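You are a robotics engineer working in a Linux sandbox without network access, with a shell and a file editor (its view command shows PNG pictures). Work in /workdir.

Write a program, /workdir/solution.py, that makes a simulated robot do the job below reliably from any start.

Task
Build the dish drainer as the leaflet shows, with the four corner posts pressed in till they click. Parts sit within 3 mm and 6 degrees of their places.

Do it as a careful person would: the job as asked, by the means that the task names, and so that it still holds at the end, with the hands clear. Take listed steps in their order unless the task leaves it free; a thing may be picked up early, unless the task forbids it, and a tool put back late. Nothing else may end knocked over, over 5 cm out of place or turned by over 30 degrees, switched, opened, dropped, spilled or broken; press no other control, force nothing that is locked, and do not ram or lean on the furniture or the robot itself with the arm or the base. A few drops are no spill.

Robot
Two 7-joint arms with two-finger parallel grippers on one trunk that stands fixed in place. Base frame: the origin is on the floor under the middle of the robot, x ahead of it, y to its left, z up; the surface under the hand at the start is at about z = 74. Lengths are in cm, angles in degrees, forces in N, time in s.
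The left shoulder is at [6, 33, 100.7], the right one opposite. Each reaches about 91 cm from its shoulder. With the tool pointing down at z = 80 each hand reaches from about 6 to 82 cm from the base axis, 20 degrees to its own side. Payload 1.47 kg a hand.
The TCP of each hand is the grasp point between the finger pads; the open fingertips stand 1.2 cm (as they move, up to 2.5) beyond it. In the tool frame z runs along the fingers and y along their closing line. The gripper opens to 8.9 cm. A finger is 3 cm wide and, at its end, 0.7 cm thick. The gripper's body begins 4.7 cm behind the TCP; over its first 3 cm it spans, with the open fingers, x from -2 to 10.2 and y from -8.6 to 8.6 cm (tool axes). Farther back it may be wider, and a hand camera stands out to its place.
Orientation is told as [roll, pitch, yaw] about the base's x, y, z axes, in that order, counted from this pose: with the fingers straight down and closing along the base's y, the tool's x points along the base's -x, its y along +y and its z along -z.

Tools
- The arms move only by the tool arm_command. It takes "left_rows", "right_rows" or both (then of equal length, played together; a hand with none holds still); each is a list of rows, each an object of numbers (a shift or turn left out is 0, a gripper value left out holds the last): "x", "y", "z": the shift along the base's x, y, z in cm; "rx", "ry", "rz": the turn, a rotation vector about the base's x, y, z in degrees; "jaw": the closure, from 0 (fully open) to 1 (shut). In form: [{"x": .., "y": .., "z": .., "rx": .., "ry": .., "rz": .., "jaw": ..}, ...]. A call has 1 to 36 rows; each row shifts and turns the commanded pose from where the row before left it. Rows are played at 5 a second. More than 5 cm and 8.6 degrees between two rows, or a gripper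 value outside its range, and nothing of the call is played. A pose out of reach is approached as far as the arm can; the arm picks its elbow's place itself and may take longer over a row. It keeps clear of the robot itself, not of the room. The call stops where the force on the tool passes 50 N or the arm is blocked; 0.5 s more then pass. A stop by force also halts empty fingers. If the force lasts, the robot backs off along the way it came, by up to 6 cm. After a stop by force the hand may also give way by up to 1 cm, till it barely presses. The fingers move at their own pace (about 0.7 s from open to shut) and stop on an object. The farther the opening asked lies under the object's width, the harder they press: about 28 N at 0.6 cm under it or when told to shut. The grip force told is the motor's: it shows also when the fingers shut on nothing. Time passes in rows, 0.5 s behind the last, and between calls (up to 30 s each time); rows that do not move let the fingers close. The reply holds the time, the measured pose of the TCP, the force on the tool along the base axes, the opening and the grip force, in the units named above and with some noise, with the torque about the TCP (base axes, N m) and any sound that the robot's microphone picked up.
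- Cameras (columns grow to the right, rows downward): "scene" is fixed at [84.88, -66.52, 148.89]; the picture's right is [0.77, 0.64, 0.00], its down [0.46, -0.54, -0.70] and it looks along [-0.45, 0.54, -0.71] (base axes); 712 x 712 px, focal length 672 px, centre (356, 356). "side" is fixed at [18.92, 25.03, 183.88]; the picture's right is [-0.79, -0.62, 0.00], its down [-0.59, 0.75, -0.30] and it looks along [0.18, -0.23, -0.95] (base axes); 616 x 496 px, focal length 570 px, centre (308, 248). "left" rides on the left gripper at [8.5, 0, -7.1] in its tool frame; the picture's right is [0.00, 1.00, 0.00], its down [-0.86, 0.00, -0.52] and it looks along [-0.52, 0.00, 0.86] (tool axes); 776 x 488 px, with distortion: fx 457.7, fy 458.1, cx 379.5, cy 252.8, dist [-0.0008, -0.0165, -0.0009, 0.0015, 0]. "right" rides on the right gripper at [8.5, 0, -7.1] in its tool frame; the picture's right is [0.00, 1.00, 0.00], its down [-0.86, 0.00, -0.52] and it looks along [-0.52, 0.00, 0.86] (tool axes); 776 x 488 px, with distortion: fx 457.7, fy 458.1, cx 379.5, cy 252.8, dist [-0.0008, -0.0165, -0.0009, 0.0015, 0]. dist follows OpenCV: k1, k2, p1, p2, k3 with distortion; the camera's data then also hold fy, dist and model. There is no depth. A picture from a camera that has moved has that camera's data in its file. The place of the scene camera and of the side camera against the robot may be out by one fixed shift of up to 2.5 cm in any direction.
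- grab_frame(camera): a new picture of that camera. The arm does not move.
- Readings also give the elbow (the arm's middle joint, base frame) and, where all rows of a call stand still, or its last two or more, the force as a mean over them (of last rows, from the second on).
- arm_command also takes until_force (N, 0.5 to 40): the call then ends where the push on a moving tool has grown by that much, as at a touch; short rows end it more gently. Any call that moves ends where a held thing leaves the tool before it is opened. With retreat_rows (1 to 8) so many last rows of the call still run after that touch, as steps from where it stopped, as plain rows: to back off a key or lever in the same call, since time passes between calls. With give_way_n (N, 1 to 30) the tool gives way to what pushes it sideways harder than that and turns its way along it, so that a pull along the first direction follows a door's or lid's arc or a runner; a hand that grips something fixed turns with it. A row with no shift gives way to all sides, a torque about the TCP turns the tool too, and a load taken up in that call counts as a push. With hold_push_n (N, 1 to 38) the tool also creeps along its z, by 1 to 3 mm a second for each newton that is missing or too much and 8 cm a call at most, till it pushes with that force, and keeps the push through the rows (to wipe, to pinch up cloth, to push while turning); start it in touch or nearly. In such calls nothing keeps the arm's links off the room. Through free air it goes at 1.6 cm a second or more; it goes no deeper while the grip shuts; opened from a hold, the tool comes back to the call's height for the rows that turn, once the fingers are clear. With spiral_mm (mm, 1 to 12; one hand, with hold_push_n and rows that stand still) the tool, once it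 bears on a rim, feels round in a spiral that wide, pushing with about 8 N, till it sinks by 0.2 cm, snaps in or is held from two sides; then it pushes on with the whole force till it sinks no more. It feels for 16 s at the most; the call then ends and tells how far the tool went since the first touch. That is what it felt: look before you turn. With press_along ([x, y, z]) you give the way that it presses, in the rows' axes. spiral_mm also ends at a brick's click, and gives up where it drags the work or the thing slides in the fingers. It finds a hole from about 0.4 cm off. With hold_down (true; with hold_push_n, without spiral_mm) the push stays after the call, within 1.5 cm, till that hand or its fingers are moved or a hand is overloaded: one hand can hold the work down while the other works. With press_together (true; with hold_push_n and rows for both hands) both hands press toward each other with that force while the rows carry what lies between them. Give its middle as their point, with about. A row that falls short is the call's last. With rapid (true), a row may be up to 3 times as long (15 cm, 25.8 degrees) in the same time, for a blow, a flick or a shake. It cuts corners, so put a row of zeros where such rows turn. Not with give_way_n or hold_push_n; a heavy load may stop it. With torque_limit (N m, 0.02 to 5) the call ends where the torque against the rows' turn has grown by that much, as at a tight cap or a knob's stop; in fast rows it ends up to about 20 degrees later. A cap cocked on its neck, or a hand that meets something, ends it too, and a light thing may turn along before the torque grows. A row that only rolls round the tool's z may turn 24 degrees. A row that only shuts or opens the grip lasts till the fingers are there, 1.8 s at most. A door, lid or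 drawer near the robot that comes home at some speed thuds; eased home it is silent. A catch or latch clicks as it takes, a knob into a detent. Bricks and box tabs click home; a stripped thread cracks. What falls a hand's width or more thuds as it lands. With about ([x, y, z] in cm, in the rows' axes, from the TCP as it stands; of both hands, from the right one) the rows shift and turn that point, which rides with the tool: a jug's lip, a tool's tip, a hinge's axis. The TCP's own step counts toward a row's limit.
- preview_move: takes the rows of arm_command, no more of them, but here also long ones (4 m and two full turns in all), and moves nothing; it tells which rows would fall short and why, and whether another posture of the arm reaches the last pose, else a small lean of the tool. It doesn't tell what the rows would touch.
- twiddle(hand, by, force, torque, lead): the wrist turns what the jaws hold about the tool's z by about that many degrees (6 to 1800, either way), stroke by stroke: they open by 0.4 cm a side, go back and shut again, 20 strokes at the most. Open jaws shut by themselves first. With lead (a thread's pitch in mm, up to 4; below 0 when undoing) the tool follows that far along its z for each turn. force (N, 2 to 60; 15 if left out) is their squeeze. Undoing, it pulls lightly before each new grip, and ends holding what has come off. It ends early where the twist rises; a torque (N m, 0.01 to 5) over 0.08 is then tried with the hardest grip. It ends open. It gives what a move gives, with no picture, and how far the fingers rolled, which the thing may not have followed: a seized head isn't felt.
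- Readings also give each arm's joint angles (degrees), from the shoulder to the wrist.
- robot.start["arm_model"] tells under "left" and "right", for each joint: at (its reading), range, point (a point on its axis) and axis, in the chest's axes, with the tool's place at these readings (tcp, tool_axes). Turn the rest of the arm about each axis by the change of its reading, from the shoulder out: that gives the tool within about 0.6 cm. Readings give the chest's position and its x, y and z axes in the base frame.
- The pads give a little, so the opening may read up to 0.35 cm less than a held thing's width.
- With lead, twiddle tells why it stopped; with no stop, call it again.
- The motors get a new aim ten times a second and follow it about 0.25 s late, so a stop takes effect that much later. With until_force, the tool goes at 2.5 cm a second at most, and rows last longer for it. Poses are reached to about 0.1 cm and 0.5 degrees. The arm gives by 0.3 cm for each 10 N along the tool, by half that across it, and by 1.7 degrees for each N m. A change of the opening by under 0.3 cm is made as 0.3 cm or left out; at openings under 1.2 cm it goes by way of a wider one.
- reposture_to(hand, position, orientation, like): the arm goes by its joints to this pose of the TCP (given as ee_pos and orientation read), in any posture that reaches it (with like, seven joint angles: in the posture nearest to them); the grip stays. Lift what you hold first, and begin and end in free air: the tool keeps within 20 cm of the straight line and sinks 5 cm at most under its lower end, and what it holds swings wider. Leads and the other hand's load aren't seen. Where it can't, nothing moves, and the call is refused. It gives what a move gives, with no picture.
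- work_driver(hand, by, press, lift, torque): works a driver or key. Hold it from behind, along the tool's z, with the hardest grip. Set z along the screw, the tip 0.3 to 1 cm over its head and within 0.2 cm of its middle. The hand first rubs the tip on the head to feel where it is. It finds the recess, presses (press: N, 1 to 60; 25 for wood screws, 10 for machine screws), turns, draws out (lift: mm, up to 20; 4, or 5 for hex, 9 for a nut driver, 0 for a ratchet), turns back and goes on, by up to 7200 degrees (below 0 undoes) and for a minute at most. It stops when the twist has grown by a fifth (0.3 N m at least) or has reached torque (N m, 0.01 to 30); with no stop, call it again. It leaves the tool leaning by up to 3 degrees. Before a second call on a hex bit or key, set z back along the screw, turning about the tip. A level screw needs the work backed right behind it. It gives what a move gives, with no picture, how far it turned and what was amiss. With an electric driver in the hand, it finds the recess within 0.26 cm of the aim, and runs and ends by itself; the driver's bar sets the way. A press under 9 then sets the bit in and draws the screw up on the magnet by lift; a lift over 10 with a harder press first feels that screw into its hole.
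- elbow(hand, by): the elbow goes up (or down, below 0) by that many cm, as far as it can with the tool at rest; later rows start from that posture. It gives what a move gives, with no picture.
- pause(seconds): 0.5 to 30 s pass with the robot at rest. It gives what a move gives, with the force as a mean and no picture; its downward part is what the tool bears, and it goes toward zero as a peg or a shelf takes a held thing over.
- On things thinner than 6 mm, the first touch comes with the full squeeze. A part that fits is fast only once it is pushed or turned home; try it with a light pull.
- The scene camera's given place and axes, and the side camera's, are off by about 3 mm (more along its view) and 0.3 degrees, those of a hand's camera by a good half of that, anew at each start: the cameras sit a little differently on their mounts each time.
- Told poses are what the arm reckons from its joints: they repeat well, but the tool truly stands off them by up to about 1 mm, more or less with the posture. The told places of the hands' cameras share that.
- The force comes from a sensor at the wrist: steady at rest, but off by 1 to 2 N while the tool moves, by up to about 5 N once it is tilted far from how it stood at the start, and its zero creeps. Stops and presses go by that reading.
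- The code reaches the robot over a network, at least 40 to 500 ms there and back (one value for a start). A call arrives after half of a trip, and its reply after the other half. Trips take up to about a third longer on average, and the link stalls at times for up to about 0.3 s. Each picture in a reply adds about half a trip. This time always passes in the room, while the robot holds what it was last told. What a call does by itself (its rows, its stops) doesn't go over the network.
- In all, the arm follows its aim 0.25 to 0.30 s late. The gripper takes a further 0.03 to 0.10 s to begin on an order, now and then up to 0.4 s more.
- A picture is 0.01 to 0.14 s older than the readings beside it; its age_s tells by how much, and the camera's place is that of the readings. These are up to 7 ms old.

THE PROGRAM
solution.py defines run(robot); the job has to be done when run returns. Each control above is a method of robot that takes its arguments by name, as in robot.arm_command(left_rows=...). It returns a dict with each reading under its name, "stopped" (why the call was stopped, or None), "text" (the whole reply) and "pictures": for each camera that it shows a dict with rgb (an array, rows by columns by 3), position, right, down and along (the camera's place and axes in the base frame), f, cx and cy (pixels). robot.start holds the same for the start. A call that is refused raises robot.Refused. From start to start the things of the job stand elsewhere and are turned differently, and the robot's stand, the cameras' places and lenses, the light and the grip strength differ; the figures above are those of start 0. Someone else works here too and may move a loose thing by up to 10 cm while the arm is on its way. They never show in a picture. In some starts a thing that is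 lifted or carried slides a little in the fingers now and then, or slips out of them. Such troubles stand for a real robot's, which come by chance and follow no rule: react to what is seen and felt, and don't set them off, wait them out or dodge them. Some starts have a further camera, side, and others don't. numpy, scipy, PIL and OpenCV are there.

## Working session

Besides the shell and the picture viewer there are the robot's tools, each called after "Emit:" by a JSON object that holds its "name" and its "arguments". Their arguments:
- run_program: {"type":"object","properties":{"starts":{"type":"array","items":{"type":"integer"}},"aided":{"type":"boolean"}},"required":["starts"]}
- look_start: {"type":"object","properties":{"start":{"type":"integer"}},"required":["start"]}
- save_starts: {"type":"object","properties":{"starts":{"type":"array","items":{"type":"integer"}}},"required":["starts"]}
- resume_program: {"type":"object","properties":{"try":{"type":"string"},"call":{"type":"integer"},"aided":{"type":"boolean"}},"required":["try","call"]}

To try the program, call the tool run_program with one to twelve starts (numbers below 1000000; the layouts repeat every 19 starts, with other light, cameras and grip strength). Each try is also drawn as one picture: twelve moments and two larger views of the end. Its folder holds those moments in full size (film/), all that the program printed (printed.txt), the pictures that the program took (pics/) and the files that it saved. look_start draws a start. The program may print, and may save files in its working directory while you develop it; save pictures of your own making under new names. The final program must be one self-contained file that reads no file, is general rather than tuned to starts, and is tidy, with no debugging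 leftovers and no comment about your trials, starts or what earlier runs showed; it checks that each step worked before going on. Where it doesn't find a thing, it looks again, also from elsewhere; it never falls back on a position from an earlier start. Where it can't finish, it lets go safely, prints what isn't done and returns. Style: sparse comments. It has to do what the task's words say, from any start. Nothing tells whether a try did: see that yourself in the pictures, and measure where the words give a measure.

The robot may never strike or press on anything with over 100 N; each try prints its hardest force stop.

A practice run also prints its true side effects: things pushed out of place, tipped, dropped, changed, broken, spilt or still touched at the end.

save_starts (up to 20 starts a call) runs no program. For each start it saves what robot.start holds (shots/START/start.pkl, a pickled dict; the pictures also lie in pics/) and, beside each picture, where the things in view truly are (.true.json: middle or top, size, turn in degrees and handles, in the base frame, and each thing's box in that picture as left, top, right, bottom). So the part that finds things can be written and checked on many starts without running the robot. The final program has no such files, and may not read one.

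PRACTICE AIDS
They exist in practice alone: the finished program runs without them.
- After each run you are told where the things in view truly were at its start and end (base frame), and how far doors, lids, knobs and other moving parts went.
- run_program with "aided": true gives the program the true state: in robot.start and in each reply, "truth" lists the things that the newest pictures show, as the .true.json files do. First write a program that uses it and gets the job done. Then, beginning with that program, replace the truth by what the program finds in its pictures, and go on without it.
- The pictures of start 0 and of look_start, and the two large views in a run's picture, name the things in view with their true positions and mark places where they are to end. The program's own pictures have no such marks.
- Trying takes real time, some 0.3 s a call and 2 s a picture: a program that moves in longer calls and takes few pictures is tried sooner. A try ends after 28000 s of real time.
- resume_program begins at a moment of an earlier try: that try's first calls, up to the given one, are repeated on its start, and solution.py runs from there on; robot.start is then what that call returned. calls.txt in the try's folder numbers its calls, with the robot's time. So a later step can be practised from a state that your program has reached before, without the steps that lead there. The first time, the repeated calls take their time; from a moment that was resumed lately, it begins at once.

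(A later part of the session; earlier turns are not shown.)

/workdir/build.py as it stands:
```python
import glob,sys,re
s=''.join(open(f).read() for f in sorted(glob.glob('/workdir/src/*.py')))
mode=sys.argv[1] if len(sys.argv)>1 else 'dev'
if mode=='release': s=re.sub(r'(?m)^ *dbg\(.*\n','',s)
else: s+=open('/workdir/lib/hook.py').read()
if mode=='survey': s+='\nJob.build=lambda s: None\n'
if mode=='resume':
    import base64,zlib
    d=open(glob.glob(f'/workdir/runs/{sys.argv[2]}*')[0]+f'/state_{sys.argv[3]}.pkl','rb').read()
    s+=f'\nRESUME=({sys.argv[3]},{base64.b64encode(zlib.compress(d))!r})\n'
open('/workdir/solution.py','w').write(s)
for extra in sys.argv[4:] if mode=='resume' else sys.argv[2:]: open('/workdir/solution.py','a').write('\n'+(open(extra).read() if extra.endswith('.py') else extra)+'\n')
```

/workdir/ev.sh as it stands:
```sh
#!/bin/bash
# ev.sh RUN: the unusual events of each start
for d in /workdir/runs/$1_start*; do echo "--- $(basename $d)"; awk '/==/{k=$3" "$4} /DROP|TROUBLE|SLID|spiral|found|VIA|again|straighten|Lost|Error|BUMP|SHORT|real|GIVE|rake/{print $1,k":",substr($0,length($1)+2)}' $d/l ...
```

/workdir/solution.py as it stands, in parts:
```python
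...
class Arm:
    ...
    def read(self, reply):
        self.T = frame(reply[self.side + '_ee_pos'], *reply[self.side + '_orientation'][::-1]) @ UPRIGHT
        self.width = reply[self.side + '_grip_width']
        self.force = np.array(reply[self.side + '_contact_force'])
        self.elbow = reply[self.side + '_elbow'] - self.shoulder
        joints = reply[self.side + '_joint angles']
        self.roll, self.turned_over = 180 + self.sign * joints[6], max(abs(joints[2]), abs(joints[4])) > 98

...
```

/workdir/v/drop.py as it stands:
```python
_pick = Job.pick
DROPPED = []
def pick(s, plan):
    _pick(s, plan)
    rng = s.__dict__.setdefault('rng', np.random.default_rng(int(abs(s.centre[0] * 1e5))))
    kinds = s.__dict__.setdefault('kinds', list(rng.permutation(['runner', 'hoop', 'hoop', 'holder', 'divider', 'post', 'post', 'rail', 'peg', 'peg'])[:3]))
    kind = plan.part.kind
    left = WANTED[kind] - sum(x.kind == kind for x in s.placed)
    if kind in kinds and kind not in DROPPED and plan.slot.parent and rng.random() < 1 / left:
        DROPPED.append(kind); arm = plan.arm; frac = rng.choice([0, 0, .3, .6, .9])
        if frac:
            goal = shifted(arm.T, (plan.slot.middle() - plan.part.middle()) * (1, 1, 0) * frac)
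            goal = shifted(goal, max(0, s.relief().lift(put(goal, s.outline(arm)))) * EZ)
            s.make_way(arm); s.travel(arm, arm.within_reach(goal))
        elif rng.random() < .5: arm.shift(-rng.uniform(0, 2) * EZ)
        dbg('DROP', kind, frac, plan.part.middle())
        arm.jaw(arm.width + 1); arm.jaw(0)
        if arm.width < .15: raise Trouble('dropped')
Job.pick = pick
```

```bash
cd /workdir && sed "s/list(rng.permutation(.*\[:3\]))/['peg'])/" v/drop.py > v/droppeg.py && grep kinds v/droppeg.py | head -2 && python build.py dev v/droppeg.py && python -c "import ast;ast.parse(open('solution.py').read())" && cp -r src src_v7
```

```text
    kinds = s.__dict__.setdefault('kinds', ['peg'])
    if kind in kinds and kind not in DROPPED and plan.slot.parent and rng.random() < 1 / left:
```

Emit:
{"name": "run_program", "arguments": {"starts": [130,131,132,133,134,135,136,137,138,139,140,141]}}

```text
start 130: the simulator could not run this start; take another

start 131: the program ran to its end; ended at 1925 s after 840 calls; force stops 0; side effects: none; picture: runs/030_start131/film.png
truly, at the start (base frame, cm): drainer base middle [54.8, -9.4, 75.2], turned -92.0 degrees; hoop runner middle [47.7, 23.9, 75.8], turned -84.0 degrees; hoop runner middle [41.2, 25.9, 75.8], turned -103.0 degrees; plate hoop middle [58.1, 35.3, 79.4], turned -84.0 degrees; plate hoop middle [58.5, 31.2, 79.4], turned -84.0 degrees; plate hoop middle [59.0, 27.2, 79.4], turned -84.0 degrees; plate hoop middle [59.4, 23.1, 79.4], turned -84.0 degrees; plate hoop middle [59.8, 19.0, 79.4], turned -84.0 degrees; plate hoop middle [60.3, 14.9, 79.4], turned -84.0 degrees; side rail middle [53.8, -52.1, 75.7], turned -1.0 degrees; side rail middle [53.9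, -47.3, 75.7], turned -1.0 degrees; cup peg middle [43.6, -34.2, 78.6], turned -91.0 degrees; cup peg middle [50.6, -34.4, 78.6], turned -91.0 degrees; cup peg middle [57.6, -34.5, 78.6], turned -91.0 degrees; cup peg middle [64.6, -34.6, 78.6], turned -91.0 degrees; cutlery holder middle [60.0, -41.0, 79.2], turned -91.0 degrees
truly, at the end (base frame, cm): drainer base middle [54.7, -9.6, 75.2], turned -92.0 degrees; hoop runner middle [50.8, -6.2, 75.5], turned -92.0 degrees; hoop runner middle [58.8, -6.5, 75.5], turned 88.0 degrees; plate hoop middle [54.7, -12.6, 78.9], turned -92.0 degrees; plate hoop middle [54.7, -10.0, 78.9], turned -92.0 degrees; plate hoop middle [54.7, -7.5, 78.9], turned -92.0 degrees; plate hoop middle [54.9, -5.1, 78.9], turned -92.0 degrees; plate hoop middle [55.0, -2.6, 78.9], turned -92.0 degrees; plate hoop middle [55.0, -0.1, 78.9], turned -92.0 degrees; side rail middle [63.0, -9.9, 82.0], turned 88.0 degrees; side rail middle [46.6, -9.3, 82.0], turned 88.0 degrees; cup peg middle [46.8, -4.8, 84.7], turned 58.0 degrees; cup peg middle [62.8, -14.4, 84.7], turned -157.0 degrees; cup peg middle [46.4, -13.8, 84.7], turned 58.0 degrees; cup peg middle [63.2, -5.4, 84.7], turned 58.0 degrees; cutlery holder middle [54.4, -19.0, 78.9], turned -92.0 degrees
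The drainer is built.

start 132: the program ran to its end; ended at 988 s after 520 calls; force stops 0; side effects: none; picture: runs/030_start132/film.png
truly, at the start (base frame, cm): drainer base middle [61.9, 11.0, 75.2], turned -90.0 degrees; hoop runner middle [55.3, 36.5, 75.8], turned -76.0 degrees; hoop runner middle [44.2, 29.4, 75.8], turned 125.0 degrees; plate hoop middle [64.8, 53.2, 79.4], turned -86.0 degrees; plate hoop middle [65.0, 49.1, 79.4], turned -86.0 degrees; plate hoop middle [65.3, 45.0, 79.4], turned -86.0 degrees; plate hoop middle [65.6, 40.9, 79.4], turned -86.0 degrees; plate hoop middle [65.9, 36.8, 79.4], turned -86.0 degrees; plate hoop middle [66.2, 32.7, 79.4], turned -86.0 degrees; side rail middle [60.4, -34.0, 75.7], turned 5.0 degrees; side rail middle [60.0, -29.2, 75.7], turned 5.0 degrees; cup peg middle [48.4, -17.2, 78.6], turned -85.0 degrees; cup peg middle [55.4, -16.6, 78.6], turned -85.0 degrees; cup peg middle [62.4, -16.0, 78.6], turned -85.0 degrees; cup peg middle [69.3, -15.4, 78.6], turned -85.0 degrees; cutlery holder middle [65.4, -22.3, 79.2], turned -85.0 degrees
truly, at the end (base frame, cm): drainer base middle [61.8, 10.7, 75.2], turned -90.0 degrees; hoop runner middle [65.8, 13.8, 75.5], turned -90.0 degrees; hoop runner middle [57.8, 13.8, 75.5], turned 90.0 degrees; plate hoop middle [61.8, 7.6, 78.9], turned -90.0 degrees; plate hoop middle [61.8, 10.1, 78.9], turned -90.0 degrees; plate hoop middle [61.9, 12.6, 78.9], turned -90.0 degrees; plate hoop middle [61.9, 15.1, 78.9], turned -90.0 degrees; plate hoop middle [61.8, 17.6, 78.9], turned -90.0 degrees; plate hoop middle [61.9, 20.1, 78.9], turned -90.0 degrees; side rail middle [70.1, 10.7, 82.0], turned 90.0 degrees; side rail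 middle [53.6, 10.7, 82.0], turned 90.0 degrees; cup peg middle [70.1, 15.2, 84.7], turned -45.0 degrees; cup peg middle [70.1, 6.2, 84.7], turned -45.0 degrees; cup peg middle [53.6, 6.3, 84.7], turned 45.0 degrees; cup peg middle [53.6, 15.3, 84.7], turned -70.0 degrees; cutlery holder middle [61.8, 1.3, 78.9], turned -90.0 degrees
The drainer is built.

start 133: the program ran to its end; ended at 1039 s after 534 calls; force stops 0; side effects: none; picture: runs/030_start133/film.png
truly, at the start (base frame, cm): drainer base middle [49.5, -2.0, 75.2], turned -91.0 degrees; hoop runner middle [53.4, 44.5, 75.4], turned -157.0 degrees; hoop runner middle [39.9, 25.9, 75.8], turned -117.0 degrees; plate hoop middle [55.4, 38.2, 79.4], turned -91.0 degrees; plate hoop middle [55.3, 34.1, 79.4], turned -91.0 degrees; plate hoop middle [55.3, 30.0, 79.4], turned -91.0 degrees; plate hoop middle [55.2, 25.9, 79.4], turned -91.0 degrees; plate hoop middle [55.1, 21.8, 79.4], turned -91.0 degrees; plate hoop middle [55.0, 17.7, 79.4], turned -91.0 degrees; side rail middle [48.1, -47.0, 75.7], turned -2.0 degrees; side rail middle [48.3, -42.2, 75.7], turned -2.0 degrees; cup peg middle [38.1, -29.0, 78.6], turned -92.0 degrees; cup peg middle [45.1, -29.2, 78.6], turned -92.0 degrees; cup peg middle [52.1, -29.4, 78.6], turned -92.0 degrees; cup peg middle [59.1, -29.6, 78.6], turned -92.0 degrees; cutlery holder middle [54.4, -36.0, 79.2], turned -92.0 degrees
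truly, at the end (base frame, cm): drainer base middle [49.4, -2.1, 75.2], turned -91.0 degrees; hoop runner middle [53.5, 1.0, 75.5], turned 89.0 degrees; hoop runner middle [45.5, 1.1, 75.5], turned 89.0 degrees; plate hoop middle [49.4, -5.2, 78.9], turned -91.0 degrees; plate hoop middle [49.5, -2.7, 78.9], turned -91.0 degrees; plate hoop middle [49.5, -0.2, 78.9], turned -91.0 degrees; plate hoop middle [49.5, 2.3, 78.9], turned -91.0 degrees; plate hoop middle [49.6, 4.8, 78.9], turned -91.0 degrees; plate hoop middle [49.5, 7.3, 78.9], turned -91.0 degrees; side rail middle [57.6, -2.3, 82.0], turned 89.0 degrees; side rail middle [41.2, -1.9, 82.0], turned 89.0 degrees; cup peg middle [41.2, 2.6, 84.7], turned 59.0 degrees; cup peg middle [41.1, -6.4, 84.7], turned 59.0 degrees; cup peg middle [57.7, 2.2, 84.7], turned 57.0 degrees; cup peg middle [57.6, -6.8, 84.7], turned 101.0 degrees; cutlery holder middle [49.2, -11.6, 78.9], turned -91.0 degrees
The drainer is built.

start 134: the program ran to its end; ended at 1214 s after 537 calls; force stops 0; side effects: none; picture: runs/030_start134/film.png
truly, at the start (base frame, cm): drainer base middle [49.9, 1.3, 75.2], turned -87.0 degrees; hoop runner middle [53.1, 50.2, 75.3], turned -48.0 degrees; hoop runner middle [38.6, 38.1, 75.8], turned -114.0 degrees; plate hoop middle [56.8, 41.2, 79.4], turned -97.0 degrees; plate hoop middle [56.3, 37.1, 79.4], turned -97.0 degrees; plate hoop middle [55.8, 33.0, 79.4], turned -97.0 degrees; plate hoop middle [55.3, 29.0, 79.4], turned -97.0 degrees; plate hoop middle [54.8, 24.9, 79.4], turned -97.0 degrees; plate hoop middle [54.4, 20.8, 79.4], turned -97.0 degrees; side rail middle [48.5, -42.4, 75.7], turned 0.0 degrees; side rail middle [48.5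, -37.6, 75.7], turned 0.0 degrees; cup peg middle [38.0, -24.7, 78.6], turned -90.0 degrees; cup peg middle [45.0, -24.7, 78.6], turned -90.0 degrees; cup peg middle [52.0, -24.7, 78.6], turned -90.0 degrees; cup peg middle [59.0, -24.7, 78.6], turned -90.0 degrees; cutlery holder middle [49.5, -50.8, 78.2], turned -158.0 degrees
truly, at the end (base frame, cm): drainer base middle [49.8, 1.0, 75.2], turned -87.0 degrees; hoop runner middle [53.7, 4.4, 75.5], turned -87.0 degrees; hoop runner middle [45.7, 4.0, 75.5], turned 93.0 degrees; plate hoop middle [50.1, -2.1, 78.9], turned -87.0 degrees; plate hoop middle [49.9, 0.5, 78.9], turned -87.0 degrees; plate hoop middle [49.9, 2.9, 78.9], turned -87.0 degrees; plate hoop middle [49.7, 5.5, 78.9], turned -87.0 degrees; plate hoop middle [49.5, 8.0, 78.9], turned -87.0 degrees; plate hoop middle [49.5, 10.5, 78.9], turned -87.0 degrees; side rail middle [58.1, 1.4, 82.0], turned 93.0 degrees; side rail middle [41.7, 0.7, 82.0], turned 93.0 degrees; cup peg middle [41.5, 5.2, 84.7], turned 48.0 degrees; cup peg middle [41.9, -3.8, 84.7], turned 47.0 degrees; cup peg middle [57.9, 5.9, 84.7], turned 155.0 degrees; cup peg middle [58.3, -3.1, 84.7], turned 62.0 degrees; cutlery holder middle [50.3, -8.5, 78.9], turned -87.0 degrees
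The drainer is built.

start 135: the program ran to its end; ended at 965 s after 523 calls; force stops 0; side effects: none; picture: runs/030_start135/film.png
truly, at the start (base frame, cm): drainer base middle [48.7, -8.1, 75.2], turned -91.0 degrees; hoop runner middle [48.7, 27.6, 75.8], turned -88.0 degrees; hoop runner middle [60.6, 36.4, 74.8], turned 4.0 degrees; plate hoop middle [56.5, 31.5, 79.4], turned -90.0 degrees; plate hoop middle [56.5, 27.4, 79.4], turned -90.0 degrees; plate hoop middle [56.5, 23.3, 79.4], turned -90.0 degrees; plate hoop middle [56.5, 19.2, 79.4], turned -90.0 degrees; plate hoop middle [56.5, 15.1, 79.4], turned -90.0 degrees; plate hoop middle [56.5, 11.0, 79.4], turned -90.0 degrees; side rail middle [49.5, -52.1, 75.7], turned 6.0 degrees; side rail middle [49.0, -47.3, 75.7], turned 6.0 degrees; cup peg middle [37.2, -35.6, 78.6], turned -84.0 degrees; cup peg middle [44.1, -34.9, 78.6], turned -84.0 degrees; cup peg middle [51.1, -34.1, 78.6], turned -84.0 degrees; cup peg middle [58.1, -33.4, 78.6], turned -84.0 degrees; cutlery holder middle [54.3, -40.3, 79.2], turned -84.0 degrees
truly, at the end (base frame, cm): drainer base middle [48.6, -8.3, 75.2], turned -91.0 degrees; hoop runner middle [52.7, -5.2, 75.5], turned -91.0 degrees; hoop runner middle [44.7, -5.1, 75.5], turned -91.0 degrees; plate hoop middle [48.6, -11.4, 78.9], turned -91.0 degrees; plate hoop middle [48.7, -8.9, 78.9], turned -91.0 degrees; plate hoop middle [48.7, -6.4, 78.9], turned -91.0 degrees; plate hoop middle [48.7, -3.9, 78.9], turned -91.0 degrees; plate hoop middle [48.8, -1.4, 78.9], turned -91.0 degrees; plate hoop middle [48.8, 1.1, 78.9], turned -91.0 degrees; side rail middle [56.9, -8.4, 82.0], turned 89.0 degrees; side rail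 middle [40.4, -8.2, 82.0], turned 89.0 degrees; cup peg middle [40.5, -3.8, 84.7], turned -40.0 degrees; cup peg middle [40.4, -12.7, 84.7], turned 75.0 degrees; cup peg middle [57.0, -3.9, 84.7], turned 74.0 degrees; cup peg middle [56.8, -12.9, 84.7], turned 74.0 degrees; cutlery holder middle [48.5, -17.7, 78.9], turned -91.0 degrees
The drainer is built.

start 136: the simulator could not run this start; take another

start 137: the program ran to its end; ended at 1054 s after 516 calls; force stops 0; side effects: none; picture: runs/030_start137/film.png
truly, at the start (base frame, cm): drainer base middle [62.8, 0.3, 75.2], turned -91.0 degrees; hoop runner middle [55.1, 34.8, 75.8], turned -88.0 degrees; hoop runner middle [42.3, 33.8, 75.5], turned -70.0 degrees; plate hoop middle [66.2, 45.4, 79.4], turned -88.0 degrees; plate hoop middle [66.3, 41.3, 79.4], turned -88.0 degrees; plate hoop middle [66.5, 37.2, 79.4], turned -88.0 degrees; plate hoop middle [66.6, 33.1, 79.4], turned -88.0 degrees; plate hoop middle [66.8, 29.0, 79.4], turned -88.0 degrees; plate hoop middle [66.9, 24.9, 79.4], turned -88.0 degrees; side rail middle [58.5, -42.4, 75.7], turned 0.0 degrees; side rail middle [58.5, -37.6, 75.7], turned 0.0 degrees; cup peg middle [48.0, -24.7, 78.6], turned -90.0 degrees; cup peg middle [55.0, -24.7, 78.6], turned -90.0 degrees; cup peg middle [62.0, -24.7, 78.6], turned -90.0 degrees; cup peg middle [69.0, -24.7, 78.6], turned -90.0 degrees; cutlery holder middle [58.5, -49.8, 78.2], turned 124.0 degrees
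truly, at the end (base frame, cm): drainer base middle [62.7, 0.2, 75.2], turned -91.0 degrees; hoop runner middle [58.8, 3.4, 75.5], turned 89.0 degrees; hoop runner middle [66.8, 3.3, 75.5], turned -91.0 degrees; plate hoop middle [62.6, -2.9, 78.9], turned -91.0 degrees; plate hoop middle [62.7, -0.3, 78.9], turned -91.0 degrees; plate hoop middle [62.8, 2.2, 78.9], turned -91.0 degrees; plate hoop middle [62.8, 4.9, 78.9], turned -91.0 degrees; plate hoop middle [62.9, 7.1, 78.9], turned -91.0 degrees; plate hoop middle [62.9, 9.6, 78.9], turned -91.0 degrees; side rail middle [70.9, 0.1, 82.0], turned 89.0 degrees; side rail middle [54.5, 0.4, 82.0], turned 89.0 degrees; cup peg middle [57.0, -7.5, 83.7], turned -73.0 degrees; cup peg middle [54.5, -4.1, 84.7], turned 58.0 degrees; cup peg middle [54.7, 4.9, 84.7], turned 59.0 degrees; cup peg middle [69.0, -24.7, 78.6], turned -90.0 degrees; cutlery holder middle [62.5, -9.2, 78.9], turned 89.0 degrees
Stopped: a peg is not to be found
Not done: 2 of 4 pegs not fitted

start 138: the program ran to its end; ended at 1370 s after 776 calls; force stops 0; side effects: none; picture: runs/030_start138/film.png
truly, at the start (base frame, cm): drainer base middle [44.7, 1.5, 75.2], turned -88.0 degrees; hoop runner middle [62.1, 33.2, 74.8], turned 98.0 degrees; hoop runner middle [25.6, 14.9, 74.8], turned -86.0 degrees; plate hoop middle [51.5, 41.5, 79.4], turned -90.0 degrees; plate hoop middle [51.5, 37.4, 79.4], turned -90.0 degrees; plate hoop middle [51.5, 33.3, 79.4], turned -90.0 degrees; plate hoop middle [51.5, 29.2, 79.4], turned -90.0 degrees; plate hoop middle [51.5, 25.1, 79.4], turned -90.0 degrees; plate hoop middle [51.5, 21.0, 79.4], turned -90.0 degrees; side rail middle [45.8, -42.9, 75.7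], turned 3.0 degrees; side rail middle [45.5, -38.1, 75.7], turned 3.0 degrees; cup peg middle [34.2, -25.9, 78.6], turned -87.0 degrees; cup peg middle [41.2, -25.5, 78.6], turned -87.0 degrees; cup peg middle [48.2, -25.0, 78.6], turned -87.0 degrees; cup peg middle [55.2, -24.6, 78.6], turned -87.0 degrees; cutlery holder middle [51.1, -31.4, 79.2], turned -87.0 degrees
truly, at the end (base frame, cm): drainer base middle [44.7, 1.5, 75.2], turned -88.0 degrees; hoop runner middle [40.7, 4.5, 75.5], turned -88.0 degrees; hoop runner middle [48.7, 4.8, 75.5], turned -88.0 degrees; plate hoop middle [44.9, -1.6, 78.9], turned -88.0 degrees; plate hoop middle [44.8, 1.0, 78.9], turned -88.0 degrees; plate hoop middle [44.7, 3.7, 78.9], turned -88.0 degrees; plate hoop middle [44.7, 6.2, 78.9], turned -88.0 degrees; plate hoop middle [44.6, 8.4, 78.9], turned -88.0 degrees; plate hoop middle [44.5, 10.9, 78.9], turned -88.0 degrees; side rail middle [55.2, 2.3, 79.6], turned 103.0 degrees; side rail middle [36.5, 1.2, 82.0], turned 92.0 degrees; cup peg middle [36.3, 5.6, 84.7], turned -58.0 degrees; cup peg middle [36.7, -3.3, 84.7], turned 62.0 degrees; cup peg middle [54.4, 6.0, 83.2], turned 68.0 degrees; cup peg middle [53.3, -3.2, 77.9], turned -116.0 degrees; cutlery holder middle [45.0, -7.9, 78.9], turned -88.0 degrees
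Stopped: a peg is not to be found
Not done: 1 of 4 pegs not fitted

start 139: the program ran to its end; ended at 1114 s after 557 calls; force stops 0; side effects: none; picture: runs/030_start139/film.png
truly, at the start (base frame, cm): drainer base middle [48.5, -2.3, 75.2], turned -92.0 degrees; hoop runner middle [44.3, 44.2, 75.2], turned 8.0 degrees; hoop runner middle [65.2, 38.7, 74.8], turned -91.0 degrees; plate hoop middle [54.8, 37.5, 79.4], turned -95.0 degrees; plate hoop middle [54.4, 33.4, 79.4], turned -95.0 degrees; plate hoop middle [54.1, 29.3, 79.4], turned -95.0 degrees; plate hoop middle [53.8, 25.2, 79.4], turned -95.0 degrees; plate hoop middle [53.4, 21.1, 79.4], turned -95.0 degrees; plate hoop middle [53.1, 17.0, 79.4], turned -95.0 degrees; side rail middle [48.5, -47.4, 75.7], turned 0.0 degrees; side rail middle [48.5, -42.6, 75.7], turned 0.0 degrees; cup peg middle [38.0, -29.7, 78.6], turned -90.0 degrees; cup peg middle [45.0, -29.7, 78.6], turned -90.0 degrees; cup peg middle [52.0, -29.7, 78.6], turned -90.0 degrees; cup peg middle [59.0, -29.7, 78.6], turned -90.0 degrees; cutlery holder middle [66.0, -32.0, 78.8], turned 156.0 degrees
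truly, at the end (base frame, cm): drainer base middle [48.5, -2.4, 75.2], turned -92.0 degrees; hoop runner middle [52.6, 0.6, 75.5], turned -92.0 degrees; hoop runner middle [44.6, 0.9, 75.5], turned 88.0 degrees; plate hoop middle [48.4, -5.5, 78.9], turned -92.0 degrees; plate hoop middle [48.5, -3.0, 78.9], turned -92.0 degrees; plate hoop middle [48.6, -0.5, 78.9], turned -92.0 degrees; plate hoop middle [48.7, 2.0, 78.9], turned -92.0 degrees; plate hoop middle [48.8, 4.5, 78.9], turned -92.0 degrees; plate hoop middle [48.8, 7.0, 78.9], turned -92.0 degrees; side rail middle [56.7, -2.7, 82.0], turned 88.0 degrees; side rail middle [40.3, -2.1, 82.0], turned 88.0 degrees; cup peg middle [40.6, 2.3, 84.7], turned 57.0 degrees; cup peg middle [40.1, -6.6, 84.7], turned 56.0 degrees; cup peg middle [57.0, 1.8, 84.7], turned 57.0 degrees; cup peg middle [56.6, -7.2, 84.7], turned -74.0 degrees; cutlery holder middle [48.1, -11.8, 78.9], turned 87.0 degrees
The drainer is built.

start 140: the program ran to its end; ended at 985 s after 512 calls; force stops 0; side effects: none; picture: runs/030_start140/film.png
truly, at the start (base frame, cm): drainer base middle [56.7, 7.9, 75.2], turned -89.0 degrees; hoop runner middle [71.4, 42.0, 74.8], turned -90.0 degrees; hoop runner middle [44.7, 38.3, 75.8], turned 112.0 degrees; plate hoop middle [63.3, 48.4, 79.4], turned -103.0 degrees; plate hoop middle [62.4, 44.4, 79.4], turned -103.0 degrees; plate hoop middle [61.5, 40.4, 79.4], turned -103.0 degrees; plate hoop middle [60.6, 36.4, 79.4], turned -103.0 degrees; plate hoop middle [59.7, 32.4, 79.4], turned -103.0 degrees; plate hoop middle [58.8, 28.4, 79.4], turned -103.0 degrees; side rail middle [54.7, -36.8, 75.7], turned -2.0 degrees; side rail middle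 [54.9, -32.0, 75.7], turned -2.0 degrees; cup peg middle [44.7, -18.8, 78.6], turned -92.0 degrees; cup peg middle [51.7, -19.0, 78.6], turned -92.0 degrees; cup peg middle [58.7, -19.2, 78.6], turned -92.0 degrees; cup peg middle [65.7, -19.4, 78.6], turned -92.0 degrees; cutlery holder middle [57.4, -44.4, 78.2], turned 178.0 degrees
truly, at the end (base frame, cm): drainer base middle [56.7, 7.7, 75.2], turned -89.0 degrees; hoop runner middle [52.6, 10.8, 75.5], turned 91.0 degrees; hoop runner middle [60.6, 11.0, 75.5], turned 91.0 degrees; plate hoop middle [56.9, 4.7, 78.9], turned -88.0 degrees; plate hoop middle [56.8, 7.2, 78.9], turned -88.0 degrees; plate hoop middle [56.7, 9.7, 78.9], turned -88.0 degrees; plate hoop middle [56.6, 12.2, 78.9], turned -88.0 degrees; plate hoop middle [56.5, 14.6, 78.9], turned -88.0 degrees; plate hoop middle [56.5, 17.2, 78.9], turned -88.0 degrees; side rail middle [64.9, 8.0, 82.0], turned 91.0 degrees; side rail middle [48.5, 7.5, 82.0], turned 91.0 degrees; cup peg middle [64.8, 12.4, 84.7], turned -52.0 degrees; cup peg middle [48.4, 12.1, 84.7], turned 46.0 degrees; cup peg middle [48.6, 3.0, 84.7], turned 46.0 degrees; cup peg middle [65.1, 3.5, 84.7], turned -58.0 degrees; cutlery holder middle [56.9, -1.7, 78.9], turned -89.0 degrees
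The drainer is built.

start 141: the program ran to its end; ended at 1024 s after 494 calls; force stops 0; side effects: none; picture: runs/030_start141/film.png
truly, at the start (base frame, cm): drainer base middle [65.5, 4.8, 75.2], turned -91.0 degrees; hoop runner middle [58.7, 38.5, 75.8], turned -87.0 degrees; hoop runner middle [48.3, 38.4, 75.8], turned -63.0 degrees; plate hoop middle [69.7, 49.2, 79.4], turned -87.0 degrees; plate hoop middle [69.9, 45.1, 79.4], turned -87.0 degrees; plate hoop middle [70.1, 41.0, 79.4], turned -87.0 degrees; plate hoop middle [70.2, 36.9, 79.4], turned -87.0 degrees; plate hoop middle [70.4, 32.8, 79.4], turned -87.0 degrees; plate hoop middle [70.6, 28.8, 79.4], turned -87.0 degrees; side rail middle [64.3, -38.4, 75.7], turned 5.0 degrees; side rail middle [63.9, -33.6, 75.7], turned 5.0 degrees; cup peg middle [52.3, -21.8, 78.6], turned -85.0 degrees; cup peg middle [59.2, -21.1, 78.6], turned -85.0 degrees; cup peg middle [66.2, -20.5, 78.6], turned -85.0 degrees; cup peg middle [73.2, -19.8, 78.6], turned -85.0 degrees; cutlery holder middle [74.8, -26.8, 79.2], turned 103.0 degrees
truly, at the end (base frame, cm): drainer base middle [65.5, 4.8, 75.2], turned -91.0 degrees; hoop runner middle [69.5, 7.9, 75.5], turned 89.0 degrees; hoop runner middle [61.5, 8.1, 75.5], turned -91.0 degrees; plate hoop middle [65.4, 1.8, 78.9], turned -91.0 degrees; plate hoop middle [65.5, 4.2, 78.9], turned -91.0 degrees; plate hoop middle [65.5, 6.7, 78.9], turned -91.0 degrees; plate hoop middle [65.5, 9.2, 78.9], turned -91.0 degrees; plate hoop middle [65.6, 11.7, 78.9], turned -91.0 degrees; plate hoop middle [65.7, 14.2, 78.9], turned -91.0 degrees; side rail middle [73.7, 4.7, 82.0], turned 89.0 degrees; side rail middle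 [57.3, 5.0, 82.0], turned 89.0 degrees; cup peg middle [52.3, -21.8, 78.6], turned -85.0 degrees; cup peg middle [59.2, -21.1, 78.6], turned -85.0 degrees; cup peg middle [62.0, 1.0, 76.9], turned -123.0 degrees; cup peg middle [73.2, -19.8, 78.6], turned -85.0 degrees; cutlery holder middle [65.3, -4.7, 78.9], turned 89.0 degrees
Stopped: a peg is not to be found
Not done: 4 of 4 pegs not fitted
```

```bash
cd /workdir && ./ev.sh 030 | cut -c1-150
```

```text
--- 030_start130
58 runner left: == runner left 8.96 <6.35 2.32 .80|-90.0 0 145.0> <44.68 -5.18 85.04|-135.0 0 0> VIA
95 runner right: SLID (107.67 .61) wide (204.02 .77) <.08 .03 .20|-3.1 .2 -2.1>
116 runner left: == runner left 2.35 <5.67 2.17 .80|90.0 0 -12.0> <44.68 -5.18 85.04|-135.0 0 0> VIA
137 runner right: SLID (100.57 .63) wide (152.22 .78) <.16 .01 .08|-.5 0 -.1>
539 peg right: DROP peg .60 (50.60 -16.67 89.11)
541 peg right: TROUBLE dropped <50.57 -16.68 91.45|-179.9 -.3 -59.7> 0
549 peg right: found peg (50.59 -16.70 75.00) .68 <50.59 -16.68 74.37|0 0 -9.8>
556 peg right: found peg (50.59 -16.68 75.00) .68 <50.58 -16.69 74.37|0 0 -10.6>
592 peg right: found peg (50.58 -16.69 75.00) .65 <50.60 -16.72 74.37|0 0 -22.4>
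605 peg left: SLID (25.79 .62) wide (35.41 .71) <.18 0 -.08|.1 .3 0>
624 peg left: found peg (50.60 -16.72 75.00) .68 <50.61 -16.72 74.37|0 0 -28.7>
--- 030_start131
410 peg right: DROP peg .60 (48.12 -21.99 88.95)
412 peg right: TROUBLE dropped <48.14 -22.02 91.30|179.9 0 -61.1> 0
420 peg right: found peg (48.12 -21.99 75.00) .75 <48.11 -21.98 74.37|0 0 -5.1>
427 peg right: found peg (48.11 -21.98 75.00) .73 <48.12 -21.96 74.37|0 0 -14.0>
453 peg right: found peg (48.12 -21.96 75.00) .76 <48.12 -21.99 74.37|0 0 -13.1>
490 peg right: found peg (48.12 -21.99 75.00) .76 <48.11 -21.99 74.37|0 0 -13.2>
504 peg right: found peg (48.85 -22.84 75.00) .76 <44.17 -24.20 74.65|2.1 90.0 0>
533 peg right: found peg (37.37 -23.93 75.00) .75 <43.01 -24.20 74.65|2.6 90.0 0>
570 peg right: found peg (38.30 -24.01 75.00) .77 <41.77 -24.18 74.65|2.9 90.0 0>
603 peg right: found peg (39.06 -24.02 75.00) .78 <40.52 -24.21 74.65|3.2 90.0 0>
636 peg right: found peg (37.79 -24.14 75.00) .77 <39.10 -24.20 74.65|3.6 90.0 0>
670 peg right: found peg (39.05 -22.13 75.00) .78 <37.93 -23.65 74.65|1.5 90.0 0>
670 peg left: == peg left 6.75 <-2.46 0 .48|0 -66.0 180.0> <44.73 -4.88 94.68|90.0 -45.0 90.0> VIA
680 peg left: TROUBLE the grip missed <38.20 -23.80 77.36|179.8 -23.9 -1.6> 0
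700 peg left: found peg (41.17 -23.82 75.00) .75 <38.45 -24.99 74.65|1.0 90.0 0>
714 peg left: found peg (41.72 -25.05 75.00) .76 <38.44 -24.98 74.65|.9 90.0 0>
742 peg left: found peg (38.89 -19.79 75.00) .79 <37.79 -24.38 74.65|-6.7 90.0 0>
776 peg left: found peg (37.40 -22.34 75.00) .76 <36.71 -24.30 74.65|-6.7 90.0 0>
776 peg left: == peg left 4.31 <-2.32 0 1.72|180.0 78.0 180.0> <48.00 -2.57 93.91|-45.0 0 180.0> VIA
813 peg right: SLID (17.82 .56) wide (28.58 .67) <-.03 .03 .11|0 .9 0>
840 peg right: real 5391.71 cpu 2160.81
--- 030_start132
64 runner left: SLID (45.33 .72) wide (57.49 .83) <.10 -.02 -.14|-.1 .4 .2>
69 runner left: SLID (93.52 .69) wide (127.87 .82) <-.10 .01 .10|.2 -.5 -.1>
202 holder right: SLID (52.16 .57) wide (69.58 .64) <-.01 -.07 .05|1.0 -.1 .3>
248 post left: SLID (29.57 .69) wide (40.29 .80) <.11 -.03 -.04|-.1 1.3 0>
251 post left: SLID (30.88 .70) wide (42.34 .82) <-.13 0 .10|0 -.3 0>
339 rail right: SLID (68.29 .66) wide (83.04 .74) <0 -.01 -.10|0 0 -.1>
406 peg left: SLID (10.82 .49) wide (17.99 .59) <.01 -.01 -.04|0 .6 0>
446 peg right: DROP peg .30 (64.65 -6.22 82.90)
448 peg right: TROUBLE dropped <64.43 -6.04 85.53|-179.9 -12.3 -40.2> 0
456 peg right: found peg (64.66 -6.23 75.00) .73 <64.63 -6.24 73.65|0 0 -.4>
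475 peg left: SLID (12.44 .50) wide (26.11 .67) <.07 -.02 -.33|-.1 .9 0>
499 peg left: straighten (.11 -.04 -.18) (-.60 -.40 .40)
504 peg left: straighten (.07 -.02 -.17) (-.80 -.70 1.00)
509 peg left: straighten (-.01 .01 -.16) (-.90 -.60 .70)
520 peg left: real 1643.89 cpu 182.18
--- 030_start133
72 runner left: SLID (41.19 .53) wide (108.46 .79) <.04 -.01 .15|.3 3.4 0>
433 peg right: SLID (24.54 .62) wide (33.84 .72) <.11 0 .12|.1 .4 0>
448 peg right: DROP peg .60 (58.14 -16.00 88.68)
450 peg right: TROUBLE dropped <58.23 -16.17 91.06|179.9 -.6 -62.0> 0
458 peg right: found peg (58.16 -16.04 75.00) .69 <57.47 -17.98 74.65|-28.8 90.0 0>
465 peg right: found peg (60.34 -16.41 75.00) .71 <57.50 -18.02 74.65|-29.2 90.0 0>
478 peg right: found peg (66.17 -16.54 75.00) .74 <62.70 -19.28 74.65|-79.3 90.0 0>
478 peg right: == peg right 5.30 <-2.32 0 1.58|0 -78.0 180.0> <48.00 -3.29 89.23|0 45.0 90.0> VIA
494 peg left: SLID (56.04 .64) wide (71.57 .72) <0 .02 .01|.3 -.8 -.6>
534 peg left: real 2050.06 cpu 316.84
--- 030_start134
136 hoop left: SLID (38.35 .58) wide (66.02 .74) <-.08 .02 -.58|0 .1 .2>
173 hoop left: SLID (20.53 .47) wide (55.50 .68) <-.02 .02 1.22|.1 .2 .1>
212 holder right: SLID (7.15 .38) wide (72.22 .64) <-.03 -.01 .65|.7 0 .2>
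436 peg right: DROP peg 0 (51.94 -24.68 81.46)
440 peg right: SHORT stopped stopped in row 10 (right hand): the held thing left the tool; the commanded pose is now th <53.92 -14.42 91.34|179.7 0 .9
440 peg right: TROUBLE stopped in row 10 (right hand): the held thing left the tool <53.92 -14.42 91.34|179.7 0 .9> 0
448 peg right: found peg (53.91 -14.43 75.00) .74 <51.29 -29.07 77.20|-52.5 88.2 42.6>
448 peg right: == peg right 10.43 <-2.07 0 2.00|0 90.0 0> <51.27 .66 89.99|90.0 45.0 -90.0> VIA
473 peg left: SLID (52.09 .71) wide (64.39 .80) <-.02 -.06 -.03|-2.0 -.2 .3>
537 peg right: real 2065.92 cpu 211.39
--- 030_start135
86 runner left: SLID (41.62 .69) wide (58.50 .81) <0 -.01 .15|-.6 .4 .5>
486 peg right: DROP peg .90 (40.17 -6.88 88.57)
492 peg right: SLID (-5.80 .30) wide (42.30 .67) <0 .01 2.63|-.1 .7 0>
512 peg right: straighten (-.07 .01 -.20) (-.30 -.40 -.90)
523 peg right: real 1585.56 cpu 165.84
--- 030_start136
37 runner left: TROUBLE the grip missed <46.16 24.27 77.74|179.9 0 -101.6> 0
46 runner left: found runner (46.22 24.28 75.00) .86 <51.78 26.35 75.00|0 0 77.6>
83 runner left: == runner left 2.53 <0 1.92 .80|-90.0 0 180.0> <48.00 -1.09 85.04|-135.0 0 0> VIA
120 runner right: SLID (71.12 .74) wide (85.86 .82) <.01 .03 -.09|-1.3 .1 0>
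436 peg right: DROP peg .90 (49.22 -7.89 88.69)
438 peg right: TROUBLE dropped <49.25 -7.90 91.15|180.0 -.2 -61.1> 0
446 peg right: found peg (49.25 -7.89 75.00) .60 <53.81 -5.95 76.85|-175.6 77.0 -178.1>
453 peg right: found peg (56.99 -6.09 76.11) .59 <53.79 -5.92 76.89|-177.4 78.9 -179.8>
460 peg right: found peg (52.25 -16.06 75.00) .68 <53.85 -5.96 76.86|-178.2 76.0 179.0>
467 peg right: found peg (57.02 -6.12 75.00) .64 <53.82 -5.92 76.98|-179.1 74.4 177.8>
475 peg right: found peg (56.96 -6.09 76.10) .57 <53.82 -5.92 76.88|-172.3 81.2 -174.9>
482 peg right: found peg (52.25 -16.06 75.00) .69 <53.84 -5.94 76.94|-179.1 74.7 177.9>
509 peg right: found peg (56.99 -6.11 75.00) .63 <53.83 -5.91 76.90|179.0 75.3 176.1>
516 peg right: found peg (56.99 -6.07 76.07) .59 <53.81 -5.92 76.90|-175.2 80.8 -177.5>
523 peg right: found peg (52.25 -16.06 75.00) .69 <53.84 -5.93 76.84|-177.1 75.8 -180.0>
550 peg right: found peg (57.01 -6.10 75.00) .65 <53.82 -5.92 76.93|-179.3 74.4 177.8>
557 peg right: found peg (56.97 -6.08 76.05) .56 <53.80 -5.92 76.86|-178.6 78.0 178.4>
564 peg right: found peg (52.25 -16.06 75.00) .67 <53.82 -5.94 76.95|-177.1 74.8 -179.9>
raise peg right: ise Lost(f'no {slots[0].kind} can be gripped and brought to its place')
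<run_path>.Lost: peg right: no peg can be gripped and brought to its place
--- 030_start137
435 peg left: DROP peg .60 (61.81 -7.14 90.80)
437 peg left: TROUBLE dropped <61.82 -6.85 93.40|179.8 -11.7 -89.9> 0
446 peg left: found peg (61.81 -7.14 75.00) .31 <70.80 4.41 81.29|.2 -13.0 -90.7>
454 peg left: found peg (70.79 5.14 84.48) .35 <78.62 10.02 76.26|4.2 81.5 83.9>
462 peg left: found peg (57.77 -14.76 75.00) .40 <70.93 -9.34 76.81|-170.5 87.8 -83.4>
469 peg left: found peg (71.09 -6.07 76.69) .32 <71.91 -9.95 76.39|-177.5 84.9 -88.3>
477 peg left: found peg (57.77 15.24 75.00) .50 <71.11 11.37 77.48|-173.5 88.5 95.7>
484 peg left: found peg (71.07 8.10 77.40) .45 <72.13 1.77 76.44|-172.4 87.0 95.6>
492 peg left: found peg (57.77 -41.76 75.00) .56 <75.07 -67.81 74.65|-93.4 90.0 0>
499 peg left: found peg (74.88 -64.54 74.65) .41 <74.62 -67.20 74.65|-90.2 90.0 0>
507 peg left: found peg (57.77 42.24 75.00) .42 <70.43 14.19 75.32|3.4 82.8 174.6>
514 peg left: found peg (67.22 14.69 75.73) .35 <70.90 13.76 74.04|-2.8 84.2 173.6>
raise peg left: ise Lost(f'a {kind} is not to be found')
<run_path>.Lost: peg left: a peg is not to be found
516 peg left: real 1759.28 cpu 216.04
--- 030_start138
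56 : found runner (32.85 21.36 75.00) .65 <25.60 14.88 74.00|0 0 93.8>
80 : found runner (25.60 14.88 74.80) .73 <25.60 14.89 74.00|0 0 93.8>
118 runner left: SLID (45.22 .75) wide (56.43 .84) <.09 .02 -.09|.1 .7 -.1>
124 runner left: SLID (88.26 .67) wide (119.87 .79) <.01 0 .04|0 -.9 0>
199 hoop left: SLID (24.25 .50) wide (57.54 .70) <-.03 .02 -.51|.1 0 .1>
237 hoop left: SLID (18.65 .46) wide (54.06 .68) <.01 .02 1.10|.7 -.4 .1>
260 holder right: SLID (55.28 .57) wide (70.73 .64) <-.06 .08 .08|-.7 0 -.3>
290 divider right: SLID (63.61 .65) wide (78.75 .72) <.04 .01 .04|-.1 1.9 -.4>
331 divider right: spiral .05
459 rail right: SLID (34.20 .50) wide (73.01 .66) <.06 .01 .22|-.1 .1 -.2>
547 peg right: DROP peg .30 (54.72 -18.00 82.88)
549 peg right: TROUBLE dropped <54.75 -18.04 85.29|179.9 -.3 -56.3> 0
557 peg right: found peg (54.71 -17.99 75.00) .74 <54.51 -16.96 75.37|-1.4 76.3 112.7>
557 peg right: == peg right 5.51 <-2.00 -.54 2.00|-15.0 90.0 0> <44.85 -1.64 89.23|0 45.0 90.0> VIA
617 peg left: SLID (33.82 .64) wide (43.64 .73) <-.05 .01 -.09|-.1 .7 0>
626 peg left: SLID (27.36 .58) wide (37.52 .67) <.04 -.01 -.11|.1 .7 0>
644 peg left: SLID (25.23 .56) wide (40.77 .70) <.05 .01 -.13|-.1 2.3 0>
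650 peg left: spiral -5.76
653 peg left: TROUBLE the peg does not show in its place <53.17 -3.05 88.20|-178.3 2.0 -103.0> 2.17
664 peg left: found peg (53.13 -2.81 75.00) .33 <36.47 -17.52 77.67|-179.2 84.3 179.0>
681 peg left: found peg (39.73 -17.63 77.34) .34 <36.32 -17.75 75.65|176.8 90.0 0>
688 peg left: found peg (39.85 -13.64 75.00) .45 <54.08 6.19 76.58|-90.8 89.7 10.4>
696 peg left: found peg (53.44 9.40 76.58) .31 <54.77 6.39 76.81|-23.2 88.6 79.6>
704 peg left: found peg (39.85 16.36 75.00) .38 <34.89 5.42 76.32|-9.7 89.2 82.8>
718 peg left: found peg (34.76 8.69 76.37) .30 <34.33 3.14 75.79|141.4 89.7 53.7>
739 peg left: found peg (39.85 -40.64 75.00) .52 <56.20 -64.92 74.65|-95.3 90.0 0>
746 peg left: found peg (55.89 -61.66 74.65) .39 <54.97 -58.67 74.65|78.7 90.0 0>
768 peg left: found peg (39.85 43.36 75.00) .41 <53.69 19.22 77.44|-5.7 88.9 172.7>
775 peg left: found peg (50.42 19.32 77.50) .35 <54.42 7.07 76.61|-3.9 89.6 96.1>
raise peg left: ise Lost(f'a {kind} is not to be found')
<run_path>.Lost: peg left: a peg is not to be found
776 peg left: real 2509.81 cpu 354.01
--- 030_start139
62 runner left: SLID (-11.68 .25) wide (57.19 .81) <.02 0 .62|.2 -1.1 -.1>
336 rail right: TROUBLE the lift was stopped <48.40 -42.65 80.68|179.8 -.1 0> 0
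345 rail right: found rail (48.47 -42.66 75.00) .95 <48.48 -42.41 75.00|0 0 .1>
380 rail right: straighten (.01 .05 -.18) (-.40 0 1.50)
385 rail right: straighten (.12 .03 -.18) (-.40 -.10 1.00)
390 rail right: straighten (.04 .04 -.15) (-.30 .20 1.30)
489 peg right: DROP peg .60 (57.54 -16.23 88.66)
491 peg right: TROUBLE dropped <57.57 -16.27 90.99|-179.9 -.4 -59.9> 0
499 peg right: found peg (57.55 -16.23 75.00) .79 <57.91 -16.26 74.65|3.7 90.0 0>
499 peg right: == peg right 5.00 <-2.07 0 2.00|180.0 -90.0 0> <48.00 -3.53 89.23|0 45.0 90.0> VIA
532 peg left: SLID (35.58 .68) wide (47.45 .78) <.10 -.02 -.05|0 .8 0>
557 peg left: real 2107.24 cpu 324.20
--- 030_start140
62 runner left: SLID (51.54 .75) wide (67.62 .87) <-.06 .02 .08|.3 .5 -.1>
238 divider right: SLID (59.72 .62) wide (76.90 .70) <.17 -.02 -.09|.3 1.3 .5>
411 peg left: DROP peg 0 (44.73 -18.76 80.94)
418 peg left: SLID (3.55 .39) wide (49.84 .76) <.03 -.03 2.24|.2 1.0 0>
500 peg right: straighten (.02 0 -.16) (-.20 .30 -.20)
512 peg right: real 1687.35 cpu 186.74
--- 030_start141
83 hoop left: TROUBLE the lift was stopped <70.53 28.66 86.71|179.9 -.2 2.3> 0
92 hoop left: found hoop (70.49 28.65 75.00) .82 <70.49 28.65 75.24|2.0 .3 92.5>
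131 hoop left: SLID (48.14 .64) wide (63.55 .74) <.03 -.01 -.28|.2 .4 .1>
148 hoop left: SLID (28.96 .53) wide (51.43 .66) <.03 -.01 .78|.2 -.5 0>
216 hoop left: straighten (.10 -.12 -.11) (-.30 .50 .20)
221 hoop left: straighten (.04 .01 -.12) (0 .40 .50)
226 hoop left: straighten (.06 0 -.10) (0 .20 .50)
309 post left: SLID (33.60 .72) wide (43.02 .83) <.06 -.02 -.10|-.1 .3 0>
415 peg right: DROP peg .90 (58.12 -1.65 89.08)
417 peg right: TROUBLE dropped <58.17 -1.72 91.41|180.0 -.2 -54.6> 0
425 peg right: found peg (58.18 -1.73 75.00) .32 <55.42 7.32 76.81|-1.2 83.3 89.2>
433 peg right: found peg (55.39 10.57 77.19) .44 <67.22 -.81 77.81|179.5 85.0 -.8>
441 peg right: found peg (60.45 -10.04 75.00) .36 <74.39 1.66 76.43|178.2 84.2 88.5>
448 peg right: found peg (74.41 -1.59 76.10) .29 <75.27 4.41 77.14|170.7 84.8 -103.7>
456 peg right: found peg (60.45 19.96 75.00) .34 <56.14 7.67 76.63|174.8 86.3 -95.8>
463 peg right: found peg (56.18 10.94 76.42) .43 <60.58 -.73 77.32|5.9 84.0 5.8>
471 peg right: found peg (60.45 -37.04 75.00) .50 <77.03 -62.00 74.26|-10.6 67.6 91.8>
478 peg right: found peg (76.33 -59.04 75.49) .39 <79.79 -60.93 74.65|-87.1 90.0 0>
486 peg right: found peg (60.45 46.96 75.00) .45 <82.39 68.54 74.65|179.6 90.0 0>
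493 peg right: found peg (79.11 68.52 74.65) .27 <84.14 68.08 74.65|-.7 90.0 0>
raise peg right: ise Lost(f'a {kind} is not to be found')
<run_path>.Lost: peg right: a peg is not to be found
494 peg right: real 1820.53 cpu 217.61
```

```bash
cd /workdir && for s in 130 136 131; do echo "-- $s"; ls -la --time-style=full-iso runs/030_start$s | grep -v state_ | awk '{print $5,$7,$9}' | cut -c1-60; tail -n 3 runs/030_start$s/log.txt | cut -c1-200; tail -n 2 runs/030_start$s/calls.txt | cut -c1-200; cat runs/030_start$s/printed.txt | tail -5; done; sed -n '/^557 /,/^664 /p' runs/030_start138/log.txt | grep -v "cand\|anchor" | cut -c1-190
```

```text
-- 130
  
4096 22:09:32.512570088 .
4096 21:31:34.304570088 ..
36864 22:54:50.943025433 .link
25821 22:54:50.912570088 log.txt
12288 22:12:30.107040822 pics
0 21:30:46.930196025 printed.txt
1140012 22:12:30.160570088 rec.pkl
94076 21:30:46.314750650 solution.py
624   cand all (0.42 0.21 0.11 0.06 0.11 0.06 0.09 0.20 0.21 0.68)
624 found peg (50.60 -16.72 75.00) 0.68 <50.61 -16.72 74.37|0.0 0.0 -28.7>
624 PUSH peg <50.61 -16.72 74.37|0.0 0.0 -28.7> (-0.05 2.25 0.00) left <50.51 -19.61 82.07|-180.0 0.0 -88.7> False
-- 136
  
4096 22:06:11.628570088 .
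4096 21:31:34.304570088 ..
36864 00:11:47.016570088 .link
36125 00:11:46.972570088 log.txt
20480 22:08:27.488355225 pics
56 00:11:46.976570088 printed.txt
1031458 22:08:27.520570088 rec.pkl
94076 21:29:53.081610588 solution.py
    raise Lost(f'no {slots[0].kind} can be gripped and brought to its place')
<run_path>.Lost: no peg can be gripped and brought to its place

Stopped: no peg can be gripped and brought to its place
-- 131
  
4096 23:01:19.756570088 .
4096 21:31:34.304570088 ..
20090 00:00:00.000000000 calls.txt
4096 23:01:18.984570088 film
1360051 00:00:00.000000000 film.png
40808 22:59:48.512570088 log.txt
20480 22:59:36.432560124 pics
22 22:59:48.512570088 printed.txt
1591687 22:59:48.473276403 rec.pkl
94076 21:29:54.295615920 solution.py
839  check peg 0.84 225 <0.03 0.02 0.00|-0.2 -0.1 -0.0>
839 AUDIT 0 0
840 real 5391.71 cpu 2160.81
839 1915.6 s grab_frame
840 1924.9 s arm_command
The drainer is built.
557 found peg (54.71 -17.99 75.00) 0.74 <54.51 -16.96 75.37|-1.4 76.3 112.7>
557 == peg right 5.51 <-2.00 -0.54 2.00|-15.0 90.0 0.0> <44.85 -1.64 89.23|0.0 45.0 90.0> VIA
562 pre peg (0.77 87) moved <0.05 0.00 -0.01|-0.2 -0.7 -0.5> local <54.51 -16.96 75.31|-3.6 75.5 110.6>
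565  grip 1.29 (0.00 -0.50 0.30) <-0.04 0.03 0.01|0.1 0.0 -0.4>
567 == peg left 5.00 <0.00 0.00 6.72|180.0 0.0 180.0> <4.50 0.00 0.20|0.0 0.0 0.0> direct
573  aim part (56.10 0.67) wide (60.02 0.69) <0.01 0.03 -0.03|-1.7 0.6 -0.9>
573 pre peg (0.72 67) moved <0.00 0.01 -0.05|-0.7 -0.1 0.2> local <2.04 0.01 2.06|90.2 -75.2 -90.5>
576  grip 1.29 (-1.20 -0.10 0.30) <-0.08 0.03 -0.08|-0.2 0.1 -0.0>
587  aim part (38.30 0.68) wide (43.85 0.72) <-0.09 0.01 0.01|0.0 0.8 0.0>
590  aim part (37.14 0.67) wide (40.52 0.69) <-0.02 0.01 -0.06|-0.2 0.4 0.0>
593  aim part (36.63 0.67) wide (40.64 0.70) <-0.00 0.01 -0.09|-0.2 0.2 0.0>
595  down 0 miss (-0.16 0.10) short 2.26 (-0.10 -0.30 1.90)
599  aim part (39.05 0.69) wide (41.33 0.71) <-0.05 0.01 -0.05|-0.5 0.2 0.0>
602  aim part (41.98 0.72) wide (43.24 0.73) <-0.05 0.01 -0.05|-0.5 -0.0 0.0>
604  down 1 miss (-0.23 0.20) short 2.21 (-0.50 0.10 2.30)
608  aim part (36.74 0.66) wide (40.27 0.70) <-0.02 0.01 -0.09|-0.2 -0.0 0.0>
611  aim part (41.02 0.71) wide (43.50 0.72) <-0.05 0.01 -0.07|-0.0 0.1 0.0>
613  down 2 miss (-0.15 0.22) short 2.19 (-0.50 0.10 1.80)
617  SLID (33.82 0.64) wide (43.64 0.73) <-0.05 0.01 -0.09|-0.1 0.7 0.0>
620  aim part (40.18 0.69) wide (40.48 0.69) <-0.02 -0.01 0.02|0.1 0.0 0.0>
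622  down 3 miss (-0.38 0.27) short 2.22 (0.20 0.10 1.20)
626  SLID (27.36 0.58) wide (37.52 0.67) <0.04 -0.01 -0.11|0.1 0.7 0.0>
629  aim part (41.60 0.70) wide (42.36 0.71) <-0.02 0.00 0.02|-0.0 0.1 0.0>
631  down 4 miss (-0.22 0.15) short 2.30 (0.10 -0.20 0.90)
635  aim part (41.14 0.70) wide (42.81 0.71) <-0.00 0.01 -0.03|0.1 0.1 0.0>
638  aim part (39.14 0.68) wide (41.46 0.70) <-0.03 -0.00 -0.00|0.0 0.3 0.0>
640  down 5 miss (-0.26 0.38) short 2.23 (0.00 0.30 2.40)
644  SLID (25.23 0.56) wide (40.77 0.70) <0.05 0.01 -0.13|-0.1 2.3 0.0>
647  aim part (43.37 0.72) wide (43.66 0.73) <0.00 -0.00 -0.01|0.0 -0.2 0.0>
649  down 6 miss (-0.17 0.32) short 2.34 (0.60 0.00 1.80)
650  spiral -5.76
651  release 2.17
653  check peg 0.18 78 <0.00 0.02 0.00|-0.1 -0.0 0.0>
653 TROUBLE the peg does not show in its place <53.17 -3.05 88.20|-178.3 2.0 -103.0> 2.17tail: cannot open 'runs/030_start130/calls.txt' for reading: No such file or directory
tail: cannot open 'runs/030_start136/calls.txt' for reading: No such file or directory
```

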